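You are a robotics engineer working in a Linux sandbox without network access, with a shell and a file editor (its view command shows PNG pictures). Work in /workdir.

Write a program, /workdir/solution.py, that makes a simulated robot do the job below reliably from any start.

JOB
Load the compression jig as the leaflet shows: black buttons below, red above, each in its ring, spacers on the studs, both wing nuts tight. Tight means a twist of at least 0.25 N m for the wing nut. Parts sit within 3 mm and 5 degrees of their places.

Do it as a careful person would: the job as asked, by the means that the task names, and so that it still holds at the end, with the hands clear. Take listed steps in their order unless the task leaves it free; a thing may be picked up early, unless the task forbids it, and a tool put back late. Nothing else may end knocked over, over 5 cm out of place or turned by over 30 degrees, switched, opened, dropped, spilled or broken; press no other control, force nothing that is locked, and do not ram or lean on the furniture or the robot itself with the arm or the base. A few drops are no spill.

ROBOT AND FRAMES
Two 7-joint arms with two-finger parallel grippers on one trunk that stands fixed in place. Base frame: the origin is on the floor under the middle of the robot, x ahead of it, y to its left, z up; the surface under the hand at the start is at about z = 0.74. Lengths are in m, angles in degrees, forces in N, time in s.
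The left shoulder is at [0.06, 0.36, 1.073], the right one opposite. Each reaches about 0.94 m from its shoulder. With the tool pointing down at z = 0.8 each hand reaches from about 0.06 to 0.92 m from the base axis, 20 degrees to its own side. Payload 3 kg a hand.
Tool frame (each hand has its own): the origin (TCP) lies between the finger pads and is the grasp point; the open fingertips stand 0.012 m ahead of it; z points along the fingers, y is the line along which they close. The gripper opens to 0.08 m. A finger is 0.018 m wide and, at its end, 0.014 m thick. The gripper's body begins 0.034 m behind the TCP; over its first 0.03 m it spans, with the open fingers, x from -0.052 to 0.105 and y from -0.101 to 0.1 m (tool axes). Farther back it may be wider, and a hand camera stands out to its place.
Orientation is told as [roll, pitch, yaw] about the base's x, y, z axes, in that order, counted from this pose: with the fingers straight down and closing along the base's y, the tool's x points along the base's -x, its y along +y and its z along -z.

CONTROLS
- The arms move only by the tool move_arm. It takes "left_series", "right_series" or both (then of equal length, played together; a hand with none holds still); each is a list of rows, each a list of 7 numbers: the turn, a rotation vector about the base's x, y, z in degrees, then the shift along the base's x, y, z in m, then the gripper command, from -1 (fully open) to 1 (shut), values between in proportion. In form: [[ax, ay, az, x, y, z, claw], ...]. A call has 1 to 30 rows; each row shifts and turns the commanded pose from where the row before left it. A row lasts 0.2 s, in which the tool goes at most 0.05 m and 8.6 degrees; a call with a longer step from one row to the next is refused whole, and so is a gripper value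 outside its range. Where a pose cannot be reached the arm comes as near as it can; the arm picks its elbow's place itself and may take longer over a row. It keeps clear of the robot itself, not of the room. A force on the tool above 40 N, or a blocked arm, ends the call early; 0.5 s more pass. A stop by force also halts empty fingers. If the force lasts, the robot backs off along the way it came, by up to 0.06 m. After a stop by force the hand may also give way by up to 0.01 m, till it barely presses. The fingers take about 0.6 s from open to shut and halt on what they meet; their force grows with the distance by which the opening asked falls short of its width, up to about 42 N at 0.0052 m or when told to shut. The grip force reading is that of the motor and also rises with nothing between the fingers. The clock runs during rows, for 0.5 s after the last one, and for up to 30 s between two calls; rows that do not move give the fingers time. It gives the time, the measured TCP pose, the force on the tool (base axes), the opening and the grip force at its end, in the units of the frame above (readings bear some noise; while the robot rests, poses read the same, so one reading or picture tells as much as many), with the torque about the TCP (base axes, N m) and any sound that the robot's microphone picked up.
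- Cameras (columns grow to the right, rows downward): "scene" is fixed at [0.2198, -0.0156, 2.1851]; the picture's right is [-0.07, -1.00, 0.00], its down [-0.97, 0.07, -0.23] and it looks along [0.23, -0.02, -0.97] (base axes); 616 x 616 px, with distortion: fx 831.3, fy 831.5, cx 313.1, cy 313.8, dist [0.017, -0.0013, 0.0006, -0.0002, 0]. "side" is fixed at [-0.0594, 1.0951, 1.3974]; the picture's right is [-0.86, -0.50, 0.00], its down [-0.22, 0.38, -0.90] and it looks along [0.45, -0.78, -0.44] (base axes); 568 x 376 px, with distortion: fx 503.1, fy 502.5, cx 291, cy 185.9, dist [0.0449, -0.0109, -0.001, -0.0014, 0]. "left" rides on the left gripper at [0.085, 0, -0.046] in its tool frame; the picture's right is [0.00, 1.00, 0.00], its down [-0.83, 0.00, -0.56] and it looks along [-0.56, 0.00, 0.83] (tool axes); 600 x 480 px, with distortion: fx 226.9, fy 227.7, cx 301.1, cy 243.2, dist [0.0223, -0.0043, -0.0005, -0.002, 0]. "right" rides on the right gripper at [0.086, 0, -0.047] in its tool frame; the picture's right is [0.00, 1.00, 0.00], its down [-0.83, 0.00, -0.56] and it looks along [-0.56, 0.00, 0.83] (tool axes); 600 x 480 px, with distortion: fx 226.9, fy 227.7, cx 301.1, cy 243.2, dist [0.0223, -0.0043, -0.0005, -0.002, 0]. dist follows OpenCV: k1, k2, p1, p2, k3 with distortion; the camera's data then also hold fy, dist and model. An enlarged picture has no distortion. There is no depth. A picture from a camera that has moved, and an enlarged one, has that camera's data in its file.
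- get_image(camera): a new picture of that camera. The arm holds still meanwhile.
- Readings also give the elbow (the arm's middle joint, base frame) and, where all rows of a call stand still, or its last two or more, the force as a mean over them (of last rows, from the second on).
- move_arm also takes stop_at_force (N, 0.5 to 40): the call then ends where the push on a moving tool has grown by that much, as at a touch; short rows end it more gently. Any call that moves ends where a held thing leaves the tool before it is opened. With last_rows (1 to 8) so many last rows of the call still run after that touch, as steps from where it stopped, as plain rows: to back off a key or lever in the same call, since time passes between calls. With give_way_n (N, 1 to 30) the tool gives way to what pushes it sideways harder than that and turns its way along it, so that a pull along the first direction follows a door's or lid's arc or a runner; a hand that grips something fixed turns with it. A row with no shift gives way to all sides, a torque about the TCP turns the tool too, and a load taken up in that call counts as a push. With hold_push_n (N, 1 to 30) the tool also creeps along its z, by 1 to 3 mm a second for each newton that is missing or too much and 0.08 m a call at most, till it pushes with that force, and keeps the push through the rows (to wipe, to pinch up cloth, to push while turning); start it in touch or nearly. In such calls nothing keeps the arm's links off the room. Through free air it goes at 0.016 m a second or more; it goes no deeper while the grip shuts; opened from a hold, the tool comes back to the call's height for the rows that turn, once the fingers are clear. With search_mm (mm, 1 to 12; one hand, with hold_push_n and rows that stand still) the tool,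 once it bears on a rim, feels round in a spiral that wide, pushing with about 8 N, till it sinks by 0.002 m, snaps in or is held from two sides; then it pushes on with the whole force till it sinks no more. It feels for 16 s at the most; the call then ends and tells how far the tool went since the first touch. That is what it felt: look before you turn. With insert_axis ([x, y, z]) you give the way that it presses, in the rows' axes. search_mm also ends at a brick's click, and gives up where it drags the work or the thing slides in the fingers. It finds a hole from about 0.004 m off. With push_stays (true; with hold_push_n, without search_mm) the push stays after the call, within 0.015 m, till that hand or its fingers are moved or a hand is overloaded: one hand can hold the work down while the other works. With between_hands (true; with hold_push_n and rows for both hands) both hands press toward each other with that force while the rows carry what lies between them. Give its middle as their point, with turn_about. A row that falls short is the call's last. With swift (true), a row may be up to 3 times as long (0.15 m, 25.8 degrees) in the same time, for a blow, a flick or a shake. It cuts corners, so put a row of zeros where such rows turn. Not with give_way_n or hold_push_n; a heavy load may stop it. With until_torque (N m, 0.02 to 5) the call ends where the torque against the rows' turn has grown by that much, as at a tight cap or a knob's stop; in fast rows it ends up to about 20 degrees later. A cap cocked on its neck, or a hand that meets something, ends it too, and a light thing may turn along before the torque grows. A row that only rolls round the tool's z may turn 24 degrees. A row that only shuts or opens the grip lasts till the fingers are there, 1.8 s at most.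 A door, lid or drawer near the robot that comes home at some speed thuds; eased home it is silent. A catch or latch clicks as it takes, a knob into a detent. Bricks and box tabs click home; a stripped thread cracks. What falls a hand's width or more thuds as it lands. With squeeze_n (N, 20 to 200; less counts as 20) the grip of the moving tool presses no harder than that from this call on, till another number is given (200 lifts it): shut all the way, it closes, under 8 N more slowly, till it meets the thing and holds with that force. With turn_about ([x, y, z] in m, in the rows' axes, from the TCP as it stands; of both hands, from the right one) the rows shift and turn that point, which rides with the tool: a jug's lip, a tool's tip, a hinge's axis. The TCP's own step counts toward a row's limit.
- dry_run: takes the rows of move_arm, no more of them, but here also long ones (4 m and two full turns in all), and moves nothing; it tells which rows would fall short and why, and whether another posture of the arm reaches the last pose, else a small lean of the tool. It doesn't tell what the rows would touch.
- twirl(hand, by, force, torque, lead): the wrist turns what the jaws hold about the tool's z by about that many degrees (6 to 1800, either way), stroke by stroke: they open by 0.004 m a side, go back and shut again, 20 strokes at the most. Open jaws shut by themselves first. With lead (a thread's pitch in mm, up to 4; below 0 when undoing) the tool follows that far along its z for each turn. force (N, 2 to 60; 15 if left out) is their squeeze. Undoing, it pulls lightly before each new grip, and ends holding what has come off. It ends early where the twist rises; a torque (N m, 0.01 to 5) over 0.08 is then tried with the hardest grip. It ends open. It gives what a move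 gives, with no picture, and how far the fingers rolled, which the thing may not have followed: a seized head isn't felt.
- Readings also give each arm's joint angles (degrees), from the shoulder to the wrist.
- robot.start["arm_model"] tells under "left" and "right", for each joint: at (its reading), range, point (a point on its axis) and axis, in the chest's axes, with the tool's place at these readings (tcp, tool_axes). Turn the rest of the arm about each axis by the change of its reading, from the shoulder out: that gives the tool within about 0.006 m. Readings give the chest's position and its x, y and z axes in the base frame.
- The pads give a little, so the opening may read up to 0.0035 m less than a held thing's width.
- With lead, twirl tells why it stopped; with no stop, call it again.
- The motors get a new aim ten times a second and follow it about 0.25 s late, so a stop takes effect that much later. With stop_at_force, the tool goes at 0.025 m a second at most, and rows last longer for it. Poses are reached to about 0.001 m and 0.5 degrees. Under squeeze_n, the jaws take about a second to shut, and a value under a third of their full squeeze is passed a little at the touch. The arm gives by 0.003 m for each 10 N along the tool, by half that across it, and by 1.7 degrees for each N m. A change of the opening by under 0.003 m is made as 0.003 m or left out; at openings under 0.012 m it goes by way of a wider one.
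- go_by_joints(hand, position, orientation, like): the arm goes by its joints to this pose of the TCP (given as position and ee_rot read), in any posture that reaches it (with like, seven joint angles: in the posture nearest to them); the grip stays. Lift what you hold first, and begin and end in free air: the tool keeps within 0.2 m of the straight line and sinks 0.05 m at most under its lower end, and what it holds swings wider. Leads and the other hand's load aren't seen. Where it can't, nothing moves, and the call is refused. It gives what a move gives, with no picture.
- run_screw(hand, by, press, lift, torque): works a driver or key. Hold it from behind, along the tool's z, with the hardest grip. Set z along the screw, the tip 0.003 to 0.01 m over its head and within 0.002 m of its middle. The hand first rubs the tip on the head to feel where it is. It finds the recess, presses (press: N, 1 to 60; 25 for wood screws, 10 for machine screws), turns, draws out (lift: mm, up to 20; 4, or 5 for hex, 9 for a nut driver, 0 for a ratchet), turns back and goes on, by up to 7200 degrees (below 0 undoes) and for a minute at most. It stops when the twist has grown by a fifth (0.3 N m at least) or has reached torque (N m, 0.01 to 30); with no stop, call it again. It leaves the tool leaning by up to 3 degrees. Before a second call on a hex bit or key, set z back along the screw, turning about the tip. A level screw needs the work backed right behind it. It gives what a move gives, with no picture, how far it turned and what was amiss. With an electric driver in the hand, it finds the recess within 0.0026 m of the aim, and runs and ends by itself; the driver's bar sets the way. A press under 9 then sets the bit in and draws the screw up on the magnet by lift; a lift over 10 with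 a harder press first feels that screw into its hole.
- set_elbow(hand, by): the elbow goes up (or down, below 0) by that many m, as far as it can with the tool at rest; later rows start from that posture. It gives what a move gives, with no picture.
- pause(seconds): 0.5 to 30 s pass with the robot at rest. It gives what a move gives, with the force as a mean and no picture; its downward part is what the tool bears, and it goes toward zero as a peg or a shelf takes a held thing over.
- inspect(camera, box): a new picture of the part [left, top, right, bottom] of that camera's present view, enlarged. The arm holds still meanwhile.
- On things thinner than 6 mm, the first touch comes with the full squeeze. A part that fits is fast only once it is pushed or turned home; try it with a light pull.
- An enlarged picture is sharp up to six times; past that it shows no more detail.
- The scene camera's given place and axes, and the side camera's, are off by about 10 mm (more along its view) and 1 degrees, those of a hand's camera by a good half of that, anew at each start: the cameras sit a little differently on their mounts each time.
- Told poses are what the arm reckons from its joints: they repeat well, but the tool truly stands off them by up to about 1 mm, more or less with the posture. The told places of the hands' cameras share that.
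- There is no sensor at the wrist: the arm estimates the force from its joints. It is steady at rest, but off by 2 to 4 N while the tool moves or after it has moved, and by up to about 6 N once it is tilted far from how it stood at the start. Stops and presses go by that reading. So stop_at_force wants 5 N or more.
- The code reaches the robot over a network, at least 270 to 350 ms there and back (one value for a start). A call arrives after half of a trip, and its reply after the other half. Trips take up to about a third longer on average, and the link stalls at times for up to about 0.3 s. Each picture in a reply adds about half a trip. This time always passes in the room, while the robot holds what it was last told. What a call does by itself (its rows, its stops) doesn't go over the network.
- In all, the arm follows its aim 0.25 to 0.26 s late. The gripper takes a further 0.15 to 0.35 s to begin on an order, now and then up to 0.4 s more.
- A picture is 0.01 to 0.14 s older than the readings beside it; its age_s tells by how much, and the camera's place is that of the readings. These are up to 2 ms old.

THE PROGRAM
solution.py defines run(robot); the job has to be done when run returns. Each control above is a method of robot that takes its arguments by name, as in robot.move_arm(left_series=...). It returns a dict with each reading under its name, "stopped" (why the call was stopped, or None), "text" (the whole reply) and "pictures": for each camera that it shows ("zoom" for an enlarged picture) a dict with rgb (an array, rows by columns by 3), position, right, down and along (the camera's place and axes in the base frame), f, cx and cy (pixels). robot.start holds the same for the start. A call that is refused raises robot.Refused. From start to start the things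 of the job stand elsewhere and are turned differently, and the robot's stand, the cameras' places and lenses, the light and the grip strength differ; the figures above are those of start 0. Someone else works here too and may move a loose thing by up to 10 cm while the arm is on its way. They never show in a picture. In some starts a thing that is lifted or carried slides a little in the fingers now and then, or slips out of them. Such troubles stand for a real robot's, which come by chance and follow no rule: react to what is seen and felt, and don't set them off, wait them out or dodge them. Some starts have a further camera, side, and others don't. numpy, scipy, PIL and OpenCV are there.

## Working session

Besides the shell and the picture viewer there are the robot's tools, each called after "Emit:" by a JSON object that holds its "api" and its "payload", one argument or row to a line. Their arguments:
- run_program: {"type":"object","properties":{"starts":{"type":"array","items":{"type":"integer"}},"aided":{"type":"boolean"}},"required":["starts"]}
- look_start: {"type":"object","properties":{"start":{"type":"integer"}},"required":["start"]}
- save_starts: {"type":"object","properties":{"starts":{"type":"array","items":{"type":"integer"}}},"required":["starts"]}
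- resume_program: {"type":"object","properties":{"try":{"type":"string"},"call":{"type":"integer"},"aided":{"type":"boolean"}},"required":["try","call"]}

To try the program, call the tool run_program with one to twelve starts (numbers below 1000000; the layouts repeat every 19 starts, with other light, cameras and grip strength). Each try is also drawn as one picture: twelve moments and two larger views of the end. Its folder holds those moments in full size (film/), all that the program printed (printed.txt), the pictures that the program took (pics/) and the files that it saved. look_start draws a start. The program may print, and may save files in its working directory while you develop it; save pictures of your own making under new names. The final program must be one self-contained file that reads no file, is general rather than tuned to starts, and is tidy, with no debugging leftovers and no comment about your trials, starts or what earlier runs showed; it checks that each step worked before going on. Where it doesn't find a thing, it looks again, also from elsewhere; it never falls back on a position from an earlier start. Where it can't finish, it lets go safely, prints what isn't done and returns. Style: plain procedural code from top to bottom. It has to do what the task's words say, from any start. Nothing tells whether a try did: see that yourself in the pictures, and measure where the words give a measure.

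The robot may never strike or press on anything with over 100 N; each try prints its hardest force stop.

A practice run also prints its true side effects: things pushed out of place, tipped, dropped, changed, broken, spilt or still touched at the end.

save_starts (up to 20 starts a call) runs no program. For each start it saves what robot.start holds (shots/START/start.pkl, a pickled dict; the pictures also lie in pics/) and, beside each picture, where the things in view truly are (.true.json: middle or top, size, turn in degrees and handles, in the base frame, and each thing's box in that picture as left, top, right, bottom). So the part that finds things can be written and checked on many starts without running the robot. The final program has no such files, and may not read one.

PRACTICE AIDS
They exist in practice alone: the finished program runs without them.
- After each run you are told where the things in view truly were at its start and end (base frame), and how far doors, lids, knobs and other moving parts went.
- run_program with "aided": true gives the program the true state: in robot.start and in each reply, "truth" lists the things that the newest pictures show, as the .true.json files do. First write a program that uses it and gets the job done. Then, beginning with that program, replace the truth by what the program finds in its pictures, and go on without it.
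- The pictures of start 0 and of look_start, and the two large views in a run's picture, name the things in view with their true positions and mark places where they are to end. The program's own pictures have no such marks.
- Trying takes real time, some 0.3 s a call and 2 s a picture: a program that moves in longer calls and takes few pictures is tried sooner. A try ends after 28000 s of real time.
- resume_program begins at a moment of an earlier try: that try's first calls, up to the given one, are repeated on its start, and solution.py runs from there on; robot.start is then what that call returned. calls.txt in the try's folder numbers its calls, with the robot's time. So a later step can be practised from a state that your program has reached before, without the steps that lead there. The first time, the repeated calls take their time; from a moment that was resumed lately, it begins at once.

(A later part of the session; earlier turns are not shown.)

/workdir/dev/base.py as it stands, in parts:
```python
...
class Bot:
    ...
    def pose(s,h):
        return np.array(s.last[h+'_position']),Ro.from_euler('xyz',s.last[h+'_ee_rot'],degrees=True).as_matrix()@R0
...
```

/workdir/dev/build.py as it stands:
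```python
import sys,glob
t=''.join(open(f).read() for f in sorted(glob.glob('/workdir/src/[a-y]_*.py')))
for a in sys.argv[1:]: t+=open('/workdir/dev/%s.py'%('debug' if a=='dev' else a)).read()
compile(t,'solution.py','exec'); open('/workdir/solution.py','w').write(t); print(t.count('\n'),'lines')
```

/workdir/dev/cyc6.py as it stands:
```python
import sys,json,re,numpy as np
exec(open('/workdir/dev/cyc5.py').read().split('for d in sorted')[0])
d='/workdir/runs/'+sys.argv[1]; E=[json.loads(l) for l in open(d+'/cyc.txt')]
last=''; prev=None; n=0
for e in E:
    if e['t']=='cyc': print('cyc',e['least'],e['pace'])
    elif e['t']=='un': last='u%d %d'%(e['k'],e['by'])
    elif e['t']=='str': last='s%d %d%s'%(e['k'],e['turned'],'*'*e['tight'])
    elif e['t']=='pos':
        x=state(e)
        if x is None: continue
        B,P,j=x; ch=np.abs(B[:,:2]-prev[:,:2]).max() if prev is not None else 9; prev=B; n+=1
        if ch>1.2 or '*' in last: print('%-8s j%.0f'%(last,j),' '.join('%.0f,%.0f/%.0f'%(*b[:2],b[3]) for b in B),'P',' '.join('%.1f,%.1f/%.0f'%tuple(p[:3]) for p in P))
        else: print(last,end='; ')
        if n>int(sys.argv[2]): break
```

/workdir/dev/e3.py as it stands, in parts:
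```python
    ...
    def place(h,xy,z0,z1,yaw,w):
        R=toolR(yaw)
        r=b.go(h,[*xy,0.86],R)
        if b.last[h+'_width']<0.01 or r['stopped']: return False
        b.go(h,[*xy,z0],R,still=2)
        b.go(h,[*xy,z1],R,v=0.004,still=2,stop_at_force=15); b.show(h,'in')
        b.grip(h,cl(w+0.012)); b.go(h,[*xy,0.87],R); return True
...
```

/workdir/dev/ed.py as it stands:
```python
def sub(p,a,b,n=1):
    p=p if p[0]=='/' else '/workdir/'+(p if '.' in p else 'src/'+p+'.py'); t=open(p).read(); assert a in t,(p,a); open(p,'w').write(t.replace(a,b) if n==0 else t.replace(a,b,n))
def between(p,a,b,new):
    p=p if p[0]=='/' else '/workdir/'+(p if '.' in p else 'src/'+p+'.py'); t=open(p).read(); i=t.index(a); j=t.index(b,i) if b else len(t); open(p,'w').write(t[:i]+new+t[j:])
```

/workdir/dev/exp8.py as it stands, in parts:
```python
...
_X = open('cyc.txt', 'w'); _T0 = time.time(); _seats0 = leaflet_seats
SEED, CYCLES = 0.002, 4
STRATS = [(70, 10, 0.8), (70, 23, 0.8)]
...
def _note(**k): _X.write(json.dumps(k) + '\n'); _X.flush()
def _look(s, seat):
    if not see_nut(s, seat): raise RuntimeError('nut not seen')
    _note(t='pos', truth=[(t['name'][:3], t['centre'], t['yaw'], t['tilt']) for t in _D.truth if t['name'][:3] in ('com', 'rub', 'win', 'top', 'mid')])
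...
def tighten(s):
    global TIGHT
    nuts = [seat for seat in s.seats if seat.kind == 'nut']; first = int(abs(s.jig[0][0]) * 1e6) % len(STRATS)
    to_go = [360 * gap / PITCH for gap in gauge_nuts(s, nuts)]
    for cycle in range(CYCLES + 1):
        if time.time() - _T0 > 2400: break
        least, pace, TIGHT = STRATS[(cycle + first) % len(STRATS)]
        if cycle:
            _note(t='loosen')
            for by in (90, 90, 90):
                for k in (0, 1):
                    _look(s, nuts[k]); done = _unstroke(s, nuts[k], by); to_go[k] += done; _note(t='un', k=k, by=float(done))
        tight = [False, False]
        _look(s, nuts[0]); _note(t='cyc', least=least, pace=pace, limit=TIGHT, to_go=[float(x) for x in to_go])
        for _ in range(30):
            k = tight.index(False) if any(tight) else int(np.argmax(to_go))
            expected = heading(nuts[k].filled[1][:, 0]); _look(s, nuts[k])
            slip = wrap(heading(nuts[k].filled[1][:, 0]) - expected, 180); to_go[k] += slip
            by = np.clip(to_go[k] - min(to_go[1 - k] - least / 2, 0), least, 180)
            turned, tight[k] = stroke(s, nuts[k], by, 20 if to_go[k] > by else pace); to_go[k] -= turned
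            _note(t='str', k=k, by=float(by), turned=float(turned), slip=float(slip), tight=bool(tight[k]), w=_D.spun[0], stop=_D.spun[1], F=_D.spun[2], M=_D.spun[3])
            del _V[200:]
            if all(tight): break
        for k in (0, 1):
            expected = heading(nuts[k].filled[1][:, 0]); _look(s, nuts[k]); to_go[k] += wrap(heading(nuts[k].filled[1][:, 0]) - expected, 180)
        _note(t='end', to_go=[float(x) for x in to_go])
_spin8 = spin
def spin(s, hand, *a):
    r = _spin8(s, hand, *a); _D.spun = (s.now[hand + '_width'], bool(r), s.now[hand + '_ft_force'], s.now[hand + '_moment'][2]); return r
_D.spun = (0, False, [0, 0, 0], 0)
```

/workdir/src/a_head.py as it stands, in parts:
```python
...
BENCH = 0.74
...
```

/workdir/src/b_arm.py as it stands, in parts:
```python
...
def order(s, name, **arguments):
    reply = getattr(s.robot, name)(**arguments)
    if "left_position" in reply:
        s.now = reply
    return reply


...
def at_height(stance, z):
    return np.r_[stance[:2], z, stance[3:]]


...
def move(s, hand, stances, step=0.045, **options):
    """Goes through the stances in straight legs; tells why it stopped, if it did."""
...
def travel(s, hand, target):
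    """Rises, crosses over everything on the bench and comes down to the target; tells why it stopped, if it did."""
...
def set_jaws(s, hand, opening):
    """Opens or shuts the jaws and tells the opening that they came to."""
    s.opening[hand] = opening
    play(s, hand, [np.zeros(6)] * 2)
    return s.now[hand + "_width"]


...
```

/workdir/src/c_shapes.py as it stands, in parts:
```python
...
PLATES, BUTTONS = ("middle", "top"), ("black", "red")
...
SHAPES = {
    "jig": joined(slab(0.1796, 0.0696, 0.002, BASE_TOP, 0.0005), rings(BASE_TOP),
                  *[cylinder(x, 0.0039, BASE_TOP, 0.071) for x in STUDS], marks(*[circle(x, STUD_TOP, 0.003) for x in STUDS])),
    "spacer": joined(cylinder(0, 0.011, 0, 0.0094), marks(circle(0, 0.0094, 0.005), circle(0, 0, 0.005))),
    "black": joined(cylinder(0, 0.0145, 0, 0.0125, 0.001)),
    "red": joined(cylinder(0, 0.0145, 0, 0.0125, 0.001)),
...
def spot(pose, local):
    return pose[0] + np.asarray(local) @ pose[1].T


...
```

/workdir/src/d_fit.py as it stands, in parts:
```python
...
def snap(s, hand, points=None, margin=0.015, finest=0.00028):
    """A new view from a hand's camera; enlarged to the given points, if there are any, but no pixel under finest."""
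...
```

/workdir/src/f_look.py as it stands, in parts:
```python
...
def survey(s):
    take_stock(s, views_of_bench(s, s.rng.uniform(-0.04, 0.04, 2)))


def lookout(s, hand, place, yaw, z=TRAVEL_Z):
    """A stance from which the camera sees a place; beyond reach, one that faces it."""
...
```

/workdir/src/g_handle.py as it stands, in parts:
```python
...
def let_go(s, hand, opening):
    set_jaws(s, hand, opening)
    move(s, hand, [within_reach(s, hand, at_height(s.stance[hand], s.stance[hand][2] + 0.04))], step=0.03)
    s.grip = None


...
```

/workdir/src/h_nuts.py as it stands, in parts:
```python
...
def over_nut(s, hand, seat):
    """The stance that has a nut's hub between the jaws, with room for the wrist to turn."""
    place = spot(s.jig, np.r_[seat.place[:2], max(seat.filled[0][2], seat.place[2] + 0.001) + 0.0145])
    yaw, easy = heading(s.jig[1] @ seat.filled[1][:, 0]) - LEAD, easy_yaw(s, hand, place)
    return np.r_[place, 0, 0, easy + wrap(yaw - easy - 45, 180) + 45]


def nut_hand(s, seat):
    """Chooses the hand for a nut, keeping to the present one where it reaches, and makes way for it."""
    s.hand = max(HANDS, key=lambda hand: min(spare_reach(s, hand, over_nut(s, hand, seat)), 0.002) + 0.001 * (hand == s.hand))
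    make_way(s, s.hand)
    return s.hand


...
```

```bash
cd /workdir; sed -n '/^def resting_poses/,$p' src/f_look.py; sed -n '/^def approach/,/^def pick_up/p;/^def seat_part/,$p' src/g_handle.py; grep -n "^def " src/g_handle.py | tr '\n' ' '
```

```text
def resting_poses(kind, place, yaw, levels):
    """The ways a part may lie at a place, on any of the levels."""
    if kind in PLATES:
        turns = [turn([0, 0, yaw + a]) @ turn([0, t, 0]) @ turn([r, 0, 0])
                 for a, t, r in product((0, -6, 6), (0, 10, -10, 20, -20), (0, 15, -15, 30, -30, 48, -48, 65, -65))]
    elif kind == "nut":
        turns = [turn([0, 0, a]) @ turn([r, 0, 0]) @ turn([0, 0, twist])
                 for r, twist in ((0, 0), (180, 0), (122, 0), (90, 20), (90, -20), (45, 0)) for a in range(0, 360 if r % 180 else 180, 15)]
    else:
        turns = [np.eye(3)] + [turn([0, 0, a]) @ turn([r, 0, 0]) for r in (30, 60, 90) for a in range(0, 360 if r < 90 else 180, 30)]
    skin = SHAPES[kind].skin
    return [(np.r_[place[:2] - (axes @ skin.mean(0))[:2], z - (skin @ axes[2]).min()], axes) for axes in turns for z in levels]


def stands_clear(kind, pose, solids):
    """Whether a part with this pose would be outside the bench and the solids."""
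    skin = spot(pose, SHAPES[kind].skin)
    depth = np.max([BENCH - skin[:, 2]] + [-(skin @ planes[:, :3].T + planes[:, 3]).max(1) for planes in solids], axis=0)
    return (depth > 0.0025).mean() < 0.04


def examine(s, hand, thing):
    """Fits a part's pose from where the hand is and, unless it plainly stands upright, from a second side too."""
    kind, place = thing.kind, middle_of(thing)
    screens = solids_of([other for other in others(s, thing) if apart(other[1][0], place) < 0.15])
    views = [snap(s, hand, spot(thing.pose, SHAPES[kind].skin), 0.03)]
    if lean(thing.pose) < 3:
        angles = range(0, 180, 12) if kind == "nut" else (0, -4, 4) if kind in PLATES else [0]
        level = upright(*thing.pose[0], heading(thing.pose[1][:, 0]))
        pose, quality = fit(views, SHAPES[kind], turned_about(level, angles), screens, LEVEL, 0.015)
        if quality > 0.65 and colour_agrees(views[0], kind, pose, screens):
            thing.pose = pose
            return True
    here = s.stance[hand]
    travel(s, hand, lookout(s, hand, place, here[5] - 100 * np.sign(wrist_turn(s, hand, here))))
    views.append(snap(s, hand, spot(thing.pose, SHAPES[kind].skin), 0.03))
    near = skins_of(others(s, thing))
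    near = near[np.hypot(*(near - place)[:, :2].T) < (0.1 if kind in PLATES else 0.035)]
    levels = np.arange(BENCH, min(near[:, 2].max(initial=BENCH + REST_TOP), BENCH + STUD_TOP) + 0.004, 0.007)
    guesses = resting_poses(kind, place, heading(thing.pose[1][:, 0]), levels)
    rough = rough_fits(views, SHAPES[kind], guesses, screens, 0.02, 0.004 if kind in PLATES else 0.002)
    rough = sorted(rough[:60], key=lambda pose: not stands_clear(kind, pose, screens))[:4]
    changes = list(product([0], [0], (0, -0.003, 0.003), (0, -7, 7), (0, -4, 4), (0, -3, 3)))
    pose, quality = fit(views, SHAPES[kind], [nudged(pose, change) for pose in rough for change in changes], screens, FREE, 0.004, 0.001)
    if quality < 0.6 or not stands_clear(kind, pose, screens) or not any(colour_agrees(view, kind, pose, screens) for view in views):
        return False
    thing.pose = pose
    return True


def check_stack(s):
    """Looks at the jig from above; a part of the open level that is not in its place counts as loose again."""
    hand = s.hand
    for swings in ([0], [50, -50], [50, -50]):
        make_way(s, hand)
        across, views = heading(s.jig[1][:, 1]), []
        yaw = min((across, across + 180), key=lambda angle: abs(wrap(angle - easy_yaw(s, hand, s.jig[0]))))
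        for swing in swings:
            travel(s, hand, lookout(s, hand, s.jig[0], yaw + swing, TRAVEL_Z + 0.025))
            views.append(snap(s, hand, spot(s.jig, SHAPES["jig"].skin)))
        if place_jig(s, views):
            misses = [seat for seat in open_level(s) if not check_seat(s, views, seat)]
            if not misses or len(views) > 1:
                for seat in misses:
                    s.loose.insert(0, loose_part(seat.kind, chained(s.jig, seat.filled)))
                    s.dropped.add(seat.kind)
                    seat.filled = None
                s.checked = True
                return
        elif len(views) > 1:
            survey(s)
    raise RuntimeError("the jig is not seen any more")


def open_level(s):
    """The filled seats that no plate covers."""
    filled = [seat for seat in s.seats if seat.filled]
    floor = max([seat.place[2] for seat in filled if seat.kind in PLATES], default=0)
    return [seat for seat in filled if seat.place[2] >= floor and seat.kind != "nut"]


def check_seat(s, views, seat):
    """Measures where a placed part sits and tells whether that is close enough. Its height shows only in two views."""
    rest = [(other.kind, chained(s.jig, other.filled)) for other in s.seats if other.filled and other is not seat]
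    screens = solids_of([("jig", s.jig)] + rest)
    rises, slack = ([0], [0.003, 0.003, 0.0003, 0.3, 0.3, 2]) if len(views) == 1 else ((0, 0.003, 0.006), [0.003, 0.003, 0.002, 2, 2, 2])
    pose, quality = fit(views, SHAPES[seat.kind], [chained(s.jig, upright(*(seat.place + rise * UP))) for rise in rises], screens, slack)
    if quality < SURE + 0.1 * (len(views) == 1) or not colour_agrees(views[0], seat.kind, pose, screens):
        return False
    seat.filled = chained(inverse(s.jig), pose)
    return sits_well(seat, seat.filled)


def sits_well(seat, pose):
    """Whether a part with this pose on the jig is in its place; a nut may still stand high on its stud."""
    off, limit = pose[0] - seat.place, 0.0016 if seat.kind in BUTTONS else 0.0025
    askew = seat.kind in PLATES and max(abs(wrap(heading(pose[1][:, 0]), 180)), lean(pose)) > 2
    return np.hypot(*off[:2]) < limit and abs(off[2]) < (0.012 if seat.kind == "nut" else 0.0018) and lean(pose) < 5 and not askew
def approach(s, thing, seat):
    """Looks at a part closely with the hand that is to take it; gives the grip, or None."""
    thing.tries += 1
    if thing.tries > 12:
        raise RuntimeError(f"a part ({thing.kind}) cannot be taken")
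    grip = best_grip(s, thing, seat, HANDS)
    hand = s.hand = grip.hand if grip else min(HANDS, key=lambda name: abs(apart(thing.pose[0], s.shoulder[name]) - 0.5))
    make_way(s, hand)
    s.opening[hand] = 0.08
    travel(s, hand, lookout(s, hand, thing.pose[0], grip.stance[5] if grip else easy_yaw(s, hand, thing.pose[0])))
    if not examine(s, hand, thing):
        s.blanks.append((thing.kind, thing.pose[0]))
        survey(s)
        return None
    for empty in s.seats:
        if empty.kind == thing.kind and not empty.filled and sits_well(empty, chained(inverse(s.jig), thing.pose)):
            count_as_seated(s, thing, empty)
            return None
    grip = best_grip(s, thing, seat, HANDS)
    if grip is None or thing.misses >= 3:
        return drag_free(s, thing)
    s.hand = grip.hand
    return grip if s.hand == hand else None


def count_as_seated(s, thing, seat):
    s.loose = [other for other in s.loose if other is not thing]
    seat.filled = upright(*seat.place[:2], seat.place[2] + 0.006 * (seat.kind == "nut"))


def level_plate(s, grip):
    """Turns a held plate level about its highest edge, so that it comes off a stud without binding."""
    pose = chained(tool_pose(s.stance[grip.hand]), grip.hold)
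    level = upright(*pose[0][:2], spot(pose, SHAPES["top"].skin)[:, 2].max() - HEIGHT["top"], heading(pose[1][:, 0]))
    move(s, grip.hand, [stance_for(chained(level, inverse(grip.hold)))], step=0.004, stop_at_force=20)


def pick_up(s, thing, grip):
def seat_part(s, thing, seat, grip):
    """Puts a held part on its seat; tells whether it got there."""
    for _ in range(3):
        stance = carry_to_seat(s, thing, seat, grip) if holds(s, grip) else None
        if stance is None:
            return False
        if lower_onto_seat(s, seat, grip, stance):
            if seat.kind in BUTTONS:
                centre_button(s, seat, grip.hand)
            elif seat.kind == "nut":
                start_nut(s, grip)
            count_as_seated(s, thing, seat)
            let_go(s, grip.hand, grip.width + 0.009)
            s.checked = False
            return True
    return False


def bring(s, thing, seat):
    """Takes a part to its seat. One that cannot go there at once, or that lies astray on the jig, goes to a bare place."""
    grip = approach(s, thing, seat)
    if grip is None or not pick_up(s, thing, grip):
        return
    if not lies_on_jig(s, thing) and seat_part(s, thing, seat, grip):
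        return
    if not holds(s, grip) or not put_down(s, thing, seat, grip):
        s.dropped.add(thing.kind)
        s.checked = False
        let_go(s, grip.hand, grip.width + 0.009)
        survey(s)
6:def obstacles(s, thing, place, radius=0.35): 12:def finger_drop(axes): 17:def body_drop(axes): 22:def clearance(s, hand, stance, opening, points): 33:def crowding(gap): 37:def grips(kind, pose): 63:def stance_at_seat(s, hand, seat, grip, thing): 84:def times_blocked(s, stance): 89:def best_grip(s, thing, seat, hands): 113:def least_lean(kind, grip): 122:def stance_at_bare_place(s, grip, thing, seat): 146:def holds(s, grip): 150:def let_go(s, hand, opening): 156:def way_out(s, thing): 170:def drag_free(s, thing): 205:def approach(s, thing, seat): 230:def count_as_seated(s, thing, seat): 235:def level_plate(s, grip): 242:def pick_up(s, thing, grip): 264:def follow_slide(s, thing, grip): 280:def put_down(s, thing, seat, grip): 292:def carry_to_seat(s, thing, seat, grip): 310:def feel_for_stud(s, hand, kind, radius): 320:def centre_button(s, seat, hand): 333:def lower_onto_seat(s, seat, grip, stance): 351:def seat_part(s, thing, seat, grip): 369:def bring(s, thing, seat): 
```

```bash
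cd /workdir
python3 - <<'EOF'
import sys; sys.path.insert(0,'/workdir/dev')
from ed import sub
sub('h_nuts','''    for attempt in range(3):
        if attempt == 2:
            survey(s)
        hand = nut_hand(s, seat)
        stance = over_nut(s, hand, seat)
        s.opening[hand] = 0.032
        travel(s, hand, lookout(s, hand, stance[:3], stance[5] - 90 * (attempt == 1), BENCH + 0.125))
        view = snap(s, hand, spot(s.jig, SHAPES["jig"].skin))
''','''    for attempt, swing in enumerate((-65, 0, -90, -30)):
        if attempt == 2:
            survey(s)
        hand = nut_hand(s, seat)
        stance = over_nut(s, hand, seat)
        s.opening[hand] = 0.032
        travel(s, hand, lookout(s, hand, stance[:3], stance[5] + swing, BENCH + 0.125))
        view = snap(s, hand, spot(s.jig, np.vstack([SHAPES["jig"].skin, spot(seat.filled, SHAPES["nut"].skin)])))
''')
sub('h_nuts','"""Looks at the jig and at the nut on a stud; tells whether both were seen."""','"""Looks at the jig and at the nut on a stud, first across its wings; tells whether both were seen."""')
sub('f_look','''    """Whether a part with this pose on the jig is in its place; a nut may still stand high on its stud."""
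    off, limit = pose[0] - seat.place, 0.0016 if seat.kind in BUTTONS else 0.0025
''','''    """Whether a part with this pose on the jig is in its place. A nut may still stand high, and cannot be this near a stud unless it is on it."""
    off, limit = pose[0] - seat.place, 0.0016 if seat.kind in BUTTONS else 0.009 if seat.kind == "nut" else 0.0025
''')
EOF
sed -i 's/^SEED, CYCLES = 0.002, 4/SEED, CYCLES = 0.0, 3/' dev/exp8.py
python3 - <<'EOF'
p='/workdir/dev/exp8.py'; t=open(p).read()
t=t.replace("""        _note(t='end', to_go=[float(x) for x in to_go])
""","""        _note(t='end', to_go=[float(x) for x in to_go])
        if cycle < 2:
            stance = over_nut(s, s.hand, nuts[1])
            if not move(s, s.hand, [at_height(stance, BENCH + 0.105)]) and not move(s, s.hand, [stance], stop_at_force=10):
                set_jaws(s, s.hand, 0.0); order(s, 'pause', seconds=10)
            let_go(s, s.hand, 0.032); _note(t='str', k=1, by=0, turned=0, slip=0, tight=True, w=0, stop=False, F=0, M=0); _look(s, nuts[1]); _note(t='held')
""")
open(p,'w').write(t)
EOF
python3 dev/build.py dev exp8; grep -n "sits_well" src/*.py | cut -c1-140
```

```text
1734 lines
src/f_look.py:328:    return sits_well(seat, seat.filled)
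src/f_look.py:331:def sits_well(seat, pose):
src/g_handle.py:220:        if empty.kind == thing.kind and not empty.filled and sits_well(empty, chained(inverse(s.jig), thing.pose)):
```

Emit:
{"api": "run_program", "payload": {
  "starts": [118,120,101,8,112,132,121,139],
  "aided": true
}}

```text
start 118: the program ran to its end; ended at 1952 s after 937 calls; force stops 0; side effects: none; picture: runs/049_start118/film.png
truly, at the start (base frame, m): compression jig middle [0.518, 0.0, 0.776], turned -90.0 degrees; spacer ring middle [0.603, 0.417, 0.745], turned -44.0 degrees; spacer ring middle [0.65, 0.332, 0.745], turned 156.0 degrees; rubber button middle [0.587, -0.215, 0.746], turned -1.0 degrees; rubber button middle [0.397, -0.364, 0.746], turned -14.0 degrees; rubber button middle [0.658, 0.011, 0.746], turned -37.0 degrees; middle plate middle [0.466, 0.279, 0.758], turned -114.0 degrees; spacer ring middle [0.653, 0.404, 0.745], turned -12.0 degrees; spacer ring middle [0.411, 0.027, 0.745], turned 107.0 degrees; rubber button middle [0.45, -0.104, 0.746], turned -104.0 degrees; rubber button middle [0.584, -0.378, 0.746], turned -173.0 degrees; rubber button middle [0.404, -0.299, 0.746], turned 51.0 degrees; top plate middle [0.539, 0.247, 0.758], turned -114.0 degrees; wing nut middle [0.628, -0.271, 0.75], turned -62.0 degrees; wing nut middle [0.385, -0.048, 0.75], turned 88.0 degrees; plate rest middle [0.502, 0.263, 0.747], turned -114.0 degrees
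truly, at the end (base frame, m): compression jig middle [0.512, -0.007, 0.776], turned -93.0 degrees; spacer ring middle [0.516, 0.06, 0.783], turned -77.0 degrees; spacer ring middle [0.515, 0.06, 0.763], turned 106.0 degrees; rubber button middle [0.512, -0.042, 0.764], turned -1.0 degrees; rubber button middle [0.514, 0.029, 0.764], turned 29.0 degrees; rubber button middle [0.512, -0.006, 0.764], turned -175.0 degrees; middle plate middle [0.513, -0.006, 0.774], turned -93.0 degrees; spacer ring middle [0.508, -0.074, 0.783], turned -78.0 degrees; spacer ring middle [0.509, -0.074, 0.763], turned 119.0 degrees; rubber button middle [0.51, -0.006, 0.784], turned -76.0 degrees; rubber button middle [0.508, 0.033, 0.784], turned -140.0 degrees; rubber button middle [0.51, -0.039, 0.784], turned 69.0 degrees; top plate middle [0.511, -0.007, 0.794], turned -93.0 degrees; wing nut middle [0.515, 0.06, 0.809], turned 164.0 degrees; wing nut middle [0.509, -0.074, 0.809], turned 132.0 degrees
The jig is loaded and both wing nuts are tight.

start 120: the program ran to its end; ended at 1418 s after 719 calls; force stops 0; side effects: none; picture: runs/049_start120/film.png
truly, at the start (base frame, m): compression jig middle [0.547, -0.058, 0.776], turned -77.0 degrees; spacer ring middle [0.726, 0.055, 0.745], turned 59.0 degrees; spacer ring middle [0.464, 0.054, 0.745], turned -180.0 degrees; rubber button middle [0.633, -0.167, 0.746], turned 6.0 degrees; rubber button middle [0.624, -0.355, 0.746], turned -89.0 degrees; rubber button middle [0.354, -0.198, 0.746], turned -15.0 degrees; middle plate middle [0.552, 0.173, 0.758], turned -91.0 degrees; spacer ring middle [0.434, 0.261, 0.745], turned 40.0 degrees; spacer ring middle [0.759, 0.216, 0.745],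 turned 26.0 degrees; rubber button middle [0.444, -0.352, 0.746], turned -73.0 degrees; rubber button middle [0.481, -0.262, 0.746], turned -82.0 degrees; rubber button middle [0.577, -0.392, 0.746], turned 180.0 degrees; top plate middle [0.632, 0.172, 0.758], turned -91.0 degrees; wing nut middle [0.57, -0.331, 0.75], turned -137.0 degrees; wing nut middle [0.583, -0.249, 0.75], turned 91.0 degrees; plate rest middle [0.592, 0.172, 0.747], turned -91.0 degrees
truly, at the end (base frame, m): compression jig middle [0.557, -0.056, 0.776], turned -98.0 degrees; spacer ring middle [0.567, 0.01, 0.763], turned 83.0 degrees; spacer ring middle [0.548, -0.123, 0.763], turned 128.0 degrees; rubber button middle [0.557, -0.056, 0.764], turned -46.0 degrees; rubber button middle [0.565, -0.022, 0.764], turned -5.0 degrees; rubber button middle [0.552, -0.09, 0.764], turned -20.0 degrees; middle plate middle [0.557, -0.057, 0.774], turned -98.0 degrees; spacer ring middle [0.566, 0.01, 0.783], turned -2.0 degrees; spacer ring middle [0.548, -0.122, 0.783], turned -27.0 degrees; rubber button middle [0.554, -0.092, 0.784], turned -52.0 degrees; rubber button middle [0.558, -0.058, 0.784], turned -75.0 degrees; rubber button middle [0.563, -0.023, 0.784], turned -173.0 degrees; top plate middle [0.558, -0.057, 0.794], turned -98.0 degrees; wing nut middle [0.566, 0.01, 0.809], turned 96.0 degrees; wing nut middle [0.548, -0.123, 0.809], turned 113.0 degrees
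Not done: nut not seen. Parts not in place: none. The wing nuts are not tight.

start 101: the program ran to its end; ended at 1791 s after 888 calls; force stops 0; side effects: none; picture: runs/049_start101/film.png
truly, at the start (base frame, m): compression jig middle [0.547, -0.058, 0.776], turned -77.0 degrees; spacer ring middle [0.726, 0.055, 0.745], turned 59.0 degrees; spacer ring middle [0.464, 0.053, 0.745], turned -180.0 degrees; rubber button middle [0.633, -0.167, 0.746], turned 6.0 degrees; rubber button middle [0.624, -0.355, 0.746], turned -89.0 degrees; rubber button middle [0.354, -0.198, 0.746], turned -15.0 degrees; middle plate middle [0.552, 0.173, 0.758], turned -91.0 degrees; spacer ring middle [0.434, 0.261, 0.745], turned 40.0 degrees; spacer ring middle [0.759, 0.216, 0.745], turned 26.0 degrees; rubber button middle [0.444, -0.352, 0.746], turned -73.0 degrees; rubber button middle [0.481, -0.262, 0.746], turned -82.0 degrees; rubber button middle [0.577, -0.392, 0.746], turned 180.0 degrees; top plate middle [0.632, 0.172, 0.758], turned -91.0 degrees; wing nut middle [0.57, -0.331, 0.75], turned -137.0 degrees; wing nut middle [0.582, -0.249, 0.75], turned 91.0 degrees; plate rest middle [0.592, 0.172, 0.747], turned -91.0 degrees
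truly, at the end (base frame, m): compression jig middle [0.495, -0.073, 0.776], turned -47.0 degrees; spacer ring middle [0.449, -0.024, 0.763], turned 116.0 degrees; spacer ring middle [0.542, -0.121, 0.763], turned -152.0 degrees; rubber button middle [0.496, -0.072, 0.764], turned 2.0 degrees; rubber button middle [0.466, -0.045, 0.764], turned 46.0 degrees; rubber button middle [0.516, -0.097, 0.764], turned 47.0 degrees; middle plate middle [0.495, -0.072, 0.774], turned -47.0 degrees; spacer ring middle [0.45, -0.024, 0.783], turned 114.0 degrees; spacer ring middle [0.541, -0.122, 0.783], turned 0.0 degrees; rubber button middle [0.52, -0.098, 0.784], turned -1.0 degrees; rubber button middle [0.499, -0.07, 0.784], turned -29.0 degrees; rubber button middle [0.481, -0.038, 0.784], turned -129.0 degrees; top plate middle [0.495, -0.073, 0.794], turned -46.0 degrees; wing nut middle [0.449, -0.024, 0.809], turned -171.0 degrees; wing nut middle [0.541, -0.122, 0.809], turned -154.0 degrees
The jig is loaded and both wing nuts are tight.

start 8: the program ran to its end; ended at 1702 s after 841 calls; force stops 0; side effects: none; picture: runs/049_start8/film.png
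truly, at the start (base frame, m): compression jig middle [0.686, 0.068, 0.776], turned -61.0 degrees; spacer ring middle [0.519, 0.259, 0.745], turned 41.0 degrees; spacer ring middle [0.775, 0.274, 0.745], turned -72.0 degrees; rubber button middle [0.792, -0.095, 0.746], turned 78.0 degrees; rubber button middle [0.53, -0.025, 0.746], turned 35.0 degrees; rubber button middle [0.584, -0.067, 0.746], turned 94.0 degrees; middle plate middle [0.613, 0.265, 0.758], turned -90.0 degrees; spacer ring middle [0.652, 0.399, 0.745], turned -126.0 degrees; spacer ring middle [0.763, 0.354, 0.745], turned 77.0 degrees; rubber button middle [0.761, -0.199, 0.746], turned -144.0 degrees; rubber button middle [0.747, -0.323, 0.746], turned -114.0 degrees; rubber button middle [0.476, -0.163, 0.746], turned -83.0 degrees; top plate middle [0.693, 0.265, 0.758], turned -90.0 degrees; wing nut middle [0.528, -0.101, 0.75], turned -38.0 degrees; wing nut middle [0.676, -0.278, 0.75], turned 104.0 degrees; plate rest middle [0.653, 0.265, 0.747], turned -90.0 degrees
truly, at the end (base frame, m): compression jig middle [0.675, 0.061, 0.776], turned -64.0 degrees; spacer ring middle [0.646, 0.121, 0.763], turned 37.0 degrees; spacer ring middle [0.704, 0.002, 0.763], turned -107.0 degrees; rubber button middle [0.691, 0.03, 0.764], turned 120.0 degrees; rubber button middle [0.659, 0.093, 0.764], turned 77.0 degrees; rubber button middle [0.675, 0.062, 0.764], turned 121.0 degrees; middle plate middle [0.674, 0.062, 0.774], turned -63.0 degrees; spacer ring middle [0.646, 0.121, 0.783], turned -146.0 degrees; spacer ring middle [0.704, 0.001, 0.783], turned 9.0 degrees; rubber button middle [0.675, 0.063, 0.784], turned -117.0 degrees; rubber button middle [0.659, 0.096, 0.784],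 turned -72.0 degrees; rubber button middle [0.689, 0.031, 0.784], turned -72.0 degrees; top plate middle [0.676, 0.061, 0.794], turned -64.0 degrees; wing nut middle [0.705, 0.001, 0.809], turned 32.0 degrees; wing nut middle [0.645, 0.121, 0.809], turned 2.0 degrees
The jig is loaded and both wing nuts are tight.

start 112: the program ran to its end; ended at 1831 s after 905 calls; force stops 0; side effects: none; picture: runs/049_start112/film.png
truly, at the start (base frame, m): compression jig middle [0.622, -0.069, 0.776], turned -23.0 degrees; spacer ring middle [0.806, -0.038, 0.745], turned 169.0 degrees; spacer ring middle [0.549, 0.354, 0.745], turned -82.0 degrees; rubber button middle [0.607, -0.459, 0.746], turned -78.0 degrees; rubber button middle [0.877, -0.059, 0.746], turned 168.0 degrees; rubber button middle [0.713, -0.254, 0.746], turned 113.0 degrees; middle plate middle [0.706, 0.17, 0.758], turned -80.0 degrees; spacer ring middle [0.88, 0.093, 0.745], turned 164.0 degrees; spacer ring middle [0.567, 0.103, 0.745], turned 99.0 degrees; rubber button middle [0.807, -0.304, 0.746], turned 48.0 degrees; rubber button middle [0.772, -0.09, 0.746], turned 162.0 degrees; rubber button middle [0.791, -0.204, 0.746], turned 126.0 degrees; top plate middle [0.785, 0.184, 0.758], turned -80.0 degrees; wing nut middle [0.644, -0.281, 0.75], turned -59.0 degrees; wing nut middle [0.886, -0.258, 0.75], turned 96.0 degrees; plate rest middle [0.746, 0.177, 0.747], turned -80.0 degrees
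truly, at the end (base frame, m): compression jig middle [0.619, -0.071, 0.776], turned -28.0 degrees; spacer ring middle [0.678, -0.102, 0.763], turned -160.0 degrees; spacer ring middle [0.56, -0.04, 0.783], turned -126.0 degrees; rubber button middle [0.588, -0.054, 0.764], turned 44.0 degrees; rubber button middle [0.65, -0.087, 0.764], turned -175.0 degrees; rubber button middle [0.618, -0.072, 0.764], turned 160.0 degrees; middle plate middle [0.619, -0.071, 0.774], turned -28.0 degrees; spacer ring middle [0.678, -0.102, 0.783], turned -104.0 degrees; spacer ring middle [0.56, -0.04, 0.763], turned 151.0 degrees; rubber button middle [0.589, -0.054, 0.784], turned 110.0 degrees; rubber button middle [0.619, -0.071, 0.784], turned -167.0 degrees; rubber button middle [0.649, -0.087, 0.784], turned 172.0 degrees; top plate middle [0.619, -0.071, 0.794], turned -29.0 degrees; wing nut middle [0.678, -0.103, 0.809], turned -38.0 degrees; wing nut middle [0.56, -0.039, 0.809], turned -11.0 degrees
The jig is loaded and both wing nuts are tight.

start 132: the program ran to its end; ended at 2066 s after 1017 calls; force stops 0; side effects: none; picture: runs/049_start132/film.png
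truly, at the start (base frame, m): compression jig middle [0.552, 0.004, 0.776], turned -14.0 degrees; spacer ring middle [0.388, 0.19, 0.745], turned 163.0 degrees; spacer ring middle [0.6, 0.413, 0.745], turned 5.0 degrees; rubber button middle [0.697, -0.294, 0.746], turned 180.0 degrees; rubber button middle [0.767, -0.246, 0.746], turned 149.0 degrees; rubber button middle [0.593, 0.152, 0.746], turned 180.0 degrees; middle plate middle [0.552, 0.278, 0.758], turned -89.0 degrees; spacer ring middle [0.539, 0.164, 0.745], turned -115.0 degrees; spacer ring middle [0.645, 0.098, 0.745], turned -11.0 degrees; rubber button middle [0.595, 0.106, 0.746], turned -4.0 degrees; rubber button middle [0.387, 0.057, 0.746], turned 26.0 degrees; rubber button middle [0.566, -0.122, 0.746], turned 136.0 degrees; top plate middle [0.632, 0.279, 0.758], turned -89.0 degrees; wing nut middle [0.634, -0.107, 0.75], turned -90.0 degrees; wing nut middle [0.394, -0.245, 0.75], turned -165.0 degrees; plate rest middle [0.592, 0.278, 0.747], turned -89.0 degrees
truly, at the end (base frame, m): compression jig middle [0.544, -0.002, 0.776], turned -24.0 degrees; spacer ring middle [0.605, -0.028, 0.783], turned 147.0 degrees; spacer ring middle [0.483, 0.025, 0.783], turned -34.0 degrees; rubber button middle [0.513, 0.012, 0.764], turned -69.0 degrees; rubber button middle [0.576, -0.015, 0.764], turned 128.0 degrees; rubber button middle [0.544, 0.003, 0.764], turned -174.0 degrees; middle plate middle [0.545, -0.002, 0.774], turned -24.0 degrees; spacer ring middle [0.483, 0.024, 0.763], turned -124.0 degrees; spacer ring middle [0.606, -0.028, 0.763], turned -49.0 degrees; rubber button middle [0.545, -0.003, 0.784], turned 1.0 degrees; rubber button middle [0.513, 0.012, 0.784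], turned 63.0 degrees; rubber button middle [0.578, -0.019, 0.784], turned -176.0 degrees; top plate middle [0.545, -0.002, 0.794], turned -23.0 degrees; wing nut middle [0.606, -0.029, 0.809], turned -13.0 degrees; wing nut middle [0.483, 0.025, 0.809], turned 140.0 degrees
The jig is loaded and both wing nuts are tight.

start 121: the program ran to its end; ended at 1835 s after 862 calls; force stops 0; side effects: none; picture: runs/049_start121/film.png
truly, at the start (base frame, m): compression jig middle [0.659, -0.129, 0.776], turned -136.0 degrees; spacer ring middle [0.865, 0.04, 0.745], turned -63.0 degrees; spacer ring middle [0.685, 0.0, 0.745], turned 37.0 degrees; rubber button middle [0.494, -0.446, 0.746], turned 87.0 degrees; rubber button middle [0.756, -0.293, 0.746], turned -157.0 degrees; rubber button middle [0.711, -0.361, 0.746], turned -137.0 degrees; middle plate middle [0.715, 0.128, 0.758], turned -89.0 degrees; spacer ring middle [0.623, 0.057, 0.745], turned 165.0 degrees; spacer ring middle [0.649, 0.138, 0.745], turned -94.0 degrees; rubber button middle [0.845, -0.224, 0.746], turned 76.0 degrees; rubber button middle [0.737, 0.004, 0.746], turned -110.0 degrees; rubber button middle [0.798, -0.024, 0.746], turned 156.0 degrees; top plate middle [0.795, 0.129, 0.758], turned -89.0 degrees; wing nut middle [0.529, -0.261, 0.75], turned 95.0 degrees; wing nut middle [0.701, -0.487, 0.75], turned 38.0 degrees; plate rest middle [0.755, 0.129, 0.747], turned -89.0 degrees
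truly, at the end (base frame, m): compression jig middle [0.653, -0.129, 0.776], turned -135.0 degrees; spacer ring middle [0.7, -0.082, 0.783], turned -154.0 degrees; spacer ring middle [0.606, -0.176, 0.763], turned 51.0 degrees; rubber button middle [0.678, -0.104, 0.764], turned 102.0 degrees; rubber button middle [0.653, -0.129, 0.764], turned -149.0 degrees; rubber button middle [0.628, -0.154, 0.764], turned -138.0 degrees; middle plate middle [0.653, -0.129, 0.774], turned -135.0 degrees; spacer ring middle [0.7, -0.082, 0.763], turned 142.0 degrees; spacer ring middle [0.606, -0.177, 0.783], turned -159.0 degrees; rubber button middle [0.678, -0.104, 0.784], turned 61.0 degrees; rubber button middle [0.653, -0.13, 0.784], turned -170.0 degrees; rubber button middle [0.627, -0.154, 0.784], turned 142.0 degrees; top plate middle [0.653, -0.128, 0.794], turned -135.0 degrees; wing nut middle [0.606, -0.177, 0.809], turned -169.0 degrees; wing nut middle [0.7, -0.082, 0.809], turned 10.0 degrees
The jig is loaded and both wing nuts are tight.

start 139: the program ran to its end; ended at 1807 s after 915 calls; force stops 0; side effects: none; picture: runs/049_start139/film.png
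truly, at the start (base frame, m): compression jig middle [0.547, -0.058, 0.776], turned -77.0 degrees; spacer ring middle [0.726, 0.055, 0.745], turned 59.0 degrees; spacer ring middle [0.464, 0.053, 0.745], turned -180.0 degrees; rubber button middle [0.633, -0.167, 0.746], turned 6.0 degrees; rubber button middle [0.624, -0.355, 0.746], turned -89.0 degrees; rubber button middle [0.354, -0.198, 0.746], turned -15.0 degrees; middle plate middle [0.552, 0.173, 0.758], turned -91.0 degrees; spacer ring middle [0.434, 0.261, 0.745], turned 40.0 degrees; spacer ring middle [0.759, 0.216, 0.745], turned 26.0 degrees; rubber button middle [0.444, -0.352, 0.746], turned -73.0 degrees; rubber button middle [0.481, -0.262, 0.746], turned -82.0 degrees; rubber button middle [0.577, -0.392, 0.746], turned 180.0 degrees; top plate middle [0.632, 0.172, 0.758], turned -91.0 degrees; wing nut middle [0.57, -0.331, 0.75], turned -137.0 degrees; wing nut middle [0.582, -0.249, 0.75], turned 91.0 degrees; plate rest middle [0.592, 0.172, 0.747], turned -91.0 degrees
truly, at the end (base frame, m): compression jig middle [0.538, -0.064, 0.776], turned -88.0 degrees; spacer ring middle [0.536, 0.004, 0.763], turned 91.0 degrees; spacer ring middle [0.542, -0.131, 0.763], turned 167.0 degrees; rubber button middle [0.539, -0.063, 0.764], turned -51.0 degrees; rubber button middle [0.531, -0.021, 0.764], turned 0.0 degrees; rubber button middle [0.539, -0.097, 0.764], turned 34.0 degrees; middle plate middle [0.539, -0.065, 0.774], turned -88.0 degrees; spacer ring middle [0.536, 0.003, 0.783], turned 13.0 degrees; spacer ring middle [0.541, -0.13, 0.783], turned -26.0 degrees; rubber button middle [0.539, -0.1, 0.784], turned -43.0 degrees; rubber button middle [0.539, -0.066, 0.784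], turned -65.0 degrees; rubber button middle [0.54, -0.033, 0.784], turned -148.0 degrees; top plate middle [0.538, -0.065, 0.794], turned -88.0 degrees; wing nut middle [0.536, 0.003, 0.809], turned 98.0 degrees; wing nut middle [0.541, -0.131, 0.809], turned 158.0 degrees
The jig is loaded and both wing nuts are tight.
```

```bash
cd /workdir; cp dev/final_038.py solution.py; python3 dev/cyc4.py 049; python3 dev/cyc5.py 049; tail -60 runs/049_start120/log.txt | grep -vE "move [rl] .*-> None off [-0-9. |]*$" | cut -c1-190 | head -30
```

```text
101 [70,23,0.8] 131/157 L3 j-3 1.5 | [70,10,0.8] 144/119 L3 j-3 1.8 | [70,23,0.8] 158/154 L6 j-13 2.3(#3 -1,10) | [70,10,0.8] 27/136 L5 j-2 1.8
112 [70,23,0.8] 196/171 L4 j-4 1.0 | [70,10,0.8] 186/124 L3 j-1 1.0 | [70,23,0.8] 184/128 L4 j-1 0.7 | [70,10,0.8] 216/103 L3 j0 0.9
118 [70,10,0.8] 242/201 L5 j-1 10.5(#3 -3,-10) | [70,23,0.8] 194/183 L4 j-2 1.4 | [70,10,0.8] 169/181 L4 j-1 3.3(#3 -7,-8) | [70,23,0.8] 174/173 L5 j-3 2.3(#3 -5,-6)
120 [70,10,0.8] 143/164 L3 j-1 1.5
121 [70,23,0.8] 167/105 L3 j0 1.0 | [70,10,0.8] 187/76 L3 j0 0.8 | [70,23,0.8] 165/82 L3 j0 0.5 | [70,10,0.8] 88/71 L2 j-1 1.0
132 [70,10,0.8] 197/186 L2 j0 1.0 | [70,23,0.8] 214/237 L5 j-3 1.0 | [70,10,0.8] 194/198 L4 j-1 1.3 | [70,23,0.8] 211/192 L4 j-4 1.3
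139 [70,10,0.8] 171/201 L3 j0 1.0 | [70,23,0.8] 240/216 L6 j-7 1.7 | [70,10,0.8] 180/210 L3 j-1 1.9(#3 3,2) | [70,23,0.8] 193/207 L5 j-3 5.1(#0 -8,-5)
8 [70,23,0.8] 191/162 L3 j1 1.3 | [70,10,0.8] 149/177 L2 j0 1.0 | [70,23,0.8] 168/210 L3 j-1 0.7 | [70,10,0.8] 134/151 L3 j-1 1.0
(np.float64(70.0), np.float64(10.0), np.float64(0.8)) n 15 angle 157+-39 loaded 3.2 creep mean 1.99 >1.8: 3  >3: 2 jig 0.9 max 3
(np.float64(70.0), np.float64(23.0), np.float64(0.8)) n 14 angle 177+-30 loaded 4.1 creep mean 1.56 >1.8: 3  >3: 1 jig 3.2 max 13
101 n4 jig -76 P -0(-0.9,0.7) 0(-0.1,-0.0) t0,0  91 -4.4,-2.2 |  50 0.1,1.2 |  90 -3.1,-0.8 | 284 0.6,13.1 |  23 0.5,4.1 |  45 0.1,0.8
112 n4 jig -24 P 0(-0.1,0.1) -1(0.3,0.2) t0,0  72 0.2,-0.1 | 188 0.2,0.3 | 213 -0.0,0.2 | 138 0.6,0.9 | 221 0.0,0.0 | 201 0.5,0.2
118 n4 jig -89 P 0(-0.1,0.9) 0(-0.3,-0.7) t0,0 121 -0.8,-0.8 | 277 -1.0,-0.3 |  89 -1.0,1.0 | 322 -4.3,-6.2 |  15 0.1,-2.1 | 155 -3.0,-1.1
120 n2 jig -76 P -0(0.8,-0.2) 0(0.8,0.5) t0,0  92 -1.1,3.0 |  51 -0.2,0.0 |  76 -1.6,-1.3 | 285 1.0,1.4 |  24 0.2,0.1 |  46 -0.4,0.1
121 n4 jig-135 P -0(-0.4,-0.1) 0(-0.8,-0.4) t0,0 237 0.2,-0.0 | 345 0.4,-0.0 | 357 0.0,0.2 | 196 0.2,-0.0 | 325 0.2,-0.2 | 276 -0.5,0.7
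132 n4 jig -16 P -0(0.6,0.1) 0(0.4,0.7) t0,0 315 0.0,0.7 | 210 -2.2,4.5 | 151 -1.2,1.9 |  87 0.0,0.7 |  26 -0.0,0.4 | 211 2.3,-1.5
139 n4 jig -77 P 0(0.7,0.5) -0(0.5,-0.6) t0,0  92 -8.2,-5.7 |  37 -0.6,0.5 | 121 -1.5,-0.9 | 300 2.7,2.5 |  23 1.2,0.6 |  46 0.1,-0.3
rt8 n4 jig -63 P 0(-0.6,-0.1) 0(0.4,0.8) t0,0 141 -0.4,0.2 | 184 -0.4,0.8 | 183 -0.7,1.0 | 352 -3.4,1.1 | 307 -0.7,0.9 | 352 -1.9,-0.4
  move r [543.0 8.9 814.5|0.0 0.0 97.9] stop_at_force=10-> None off -0.8 0.4 0.1|0.5 at [543.8 8.5 814.4|0.1 -0.2 97.4] w32.1 F[-0.2, -1.5, 0.5] M0.05
  set_jaws  right 0 -> 0.016 at [542.5 8.7 814.4|0.2 -0.1 97.8] w16.0 F[-9.3, -7.5, 12.8] M-0.12
  spin  right [0.543, 0.0089, 0.8145] 70 23 -> True at [544.7 8.1 814.5|-0.1 -0.1 79.8] w16.0 F[4.4, -5.8, 0.9] M0.29
  set_jaws  right 0.032 -> 0.0319 at [544.8 8.1 814.5|-0.1 -0.1 80.0] w31.9 F[0.4, -2.4, 0.8] M0.08
-> stroke (18 False)
see_nut  seat(nut -66 <-66.5 0.0 56.8|-0.1 -0.0 30.8>)  @685
  fit (v158) jig -> (<547.4 -58.6 740.0|0.0 -0.0 92.2> 0.537) vs truth [0.4 0.4 0.5] tilt 0 yaw -89.0
  fit (v158) nut -> (<549.9 -125.0 795.7|-0.0 0.0 131.4> 0.732) vs truth [ 1.9  1.  -2.8] tilt 0 yaw 129.0
-> see_nut True
stroke  seat(nut -66 <-66.5 0.0 55.7|-0.0 0.0 39.2>) 70 23  @687
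  move r [550.0 -125.1 814.5|0.0 0.0 108.9] stop_at_force=10-> None off -0.1 -0.9 0.2|0.1 at [550.1 -124.2 814.3|0.0 -0.1 108.9] w31.9 F[-0.5, 0.3, 2.5] M0.05
  set_jaws  right 0 -> 0.016 at [549.0 -124.8 813.8|0.2 -0.1 108.8] w16.0 F[-1.2, -1.7, -1.6] M0.06
  spin  right [0.55, -0.1251, 0.8145] 70 23 -> True at [547.8 -123.6 813.7|0.1 -0.2 89.6] w16.1 F[-0.9, 0.1, 2.3] M0.1
  set_jaws  right 0.032 -> 0.0319 at [547.8 -123.7 813.8|0.2 -0.2 89.5] w31.9 F[0.1, -1.1, 2.4] M-0.03
-> stroke (19.5 False)
see_nut  seat(nut 66 <66.6 0.0 57.3|-0.0 0.1 5.7>)  @693
  fit (v159) jig -> (<553.4 -52.8 740.0|0.0 -0.0 91.7> 0.308) vs truth [-3.6  3.2  0.5] tilt 0 yaw -98.0
  fit (v160) jig -> (<553.3 -54.4 740.0|-0.0 -0.0 90.1> 0.236) vs truth [-3.7  1.6  0.5] tilt 0 yaw -98.0
  survey   @697
    fit (v163 v166) jig -> (<560.3 -58.4 740.0|-0.0 0.0 88.3> 0.458) vs truth [ 3.3 -2.4  0.5] tilt 0 yaw -98.0
    take_stock  (v161 ..6) -> None jig <560.3 -58.4 740.0|0.0 0.0 88.3> loose 
  -> survey None
  fit (v167) jig -> (<560.3 -56.2 740.0|0.0 -0.0 84.9> 0.387) vs truth [ 3.3 -0.2  0.5] tilt 0 yaw -98.0
  fit (v168) jig -> (<558.1 -62.5 740.0|-0.0 0.0 83.5> 0.614) vs truth [ 1.1 -6.5  0.5] tilt 0 yaw -98.0
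  fit (v168) nut -> (<565.5 3.6 797.6|-0.0 0.0 98.9> 0.355) vs truth [-0.5 -6.4 -0.9] tilt 0 yaw 96.0
-> see_nut False
Traceback (most recent call last):
  File "solution.py", line 1569, in run
    tighten(s)
    ~~~~~~~^^^
```

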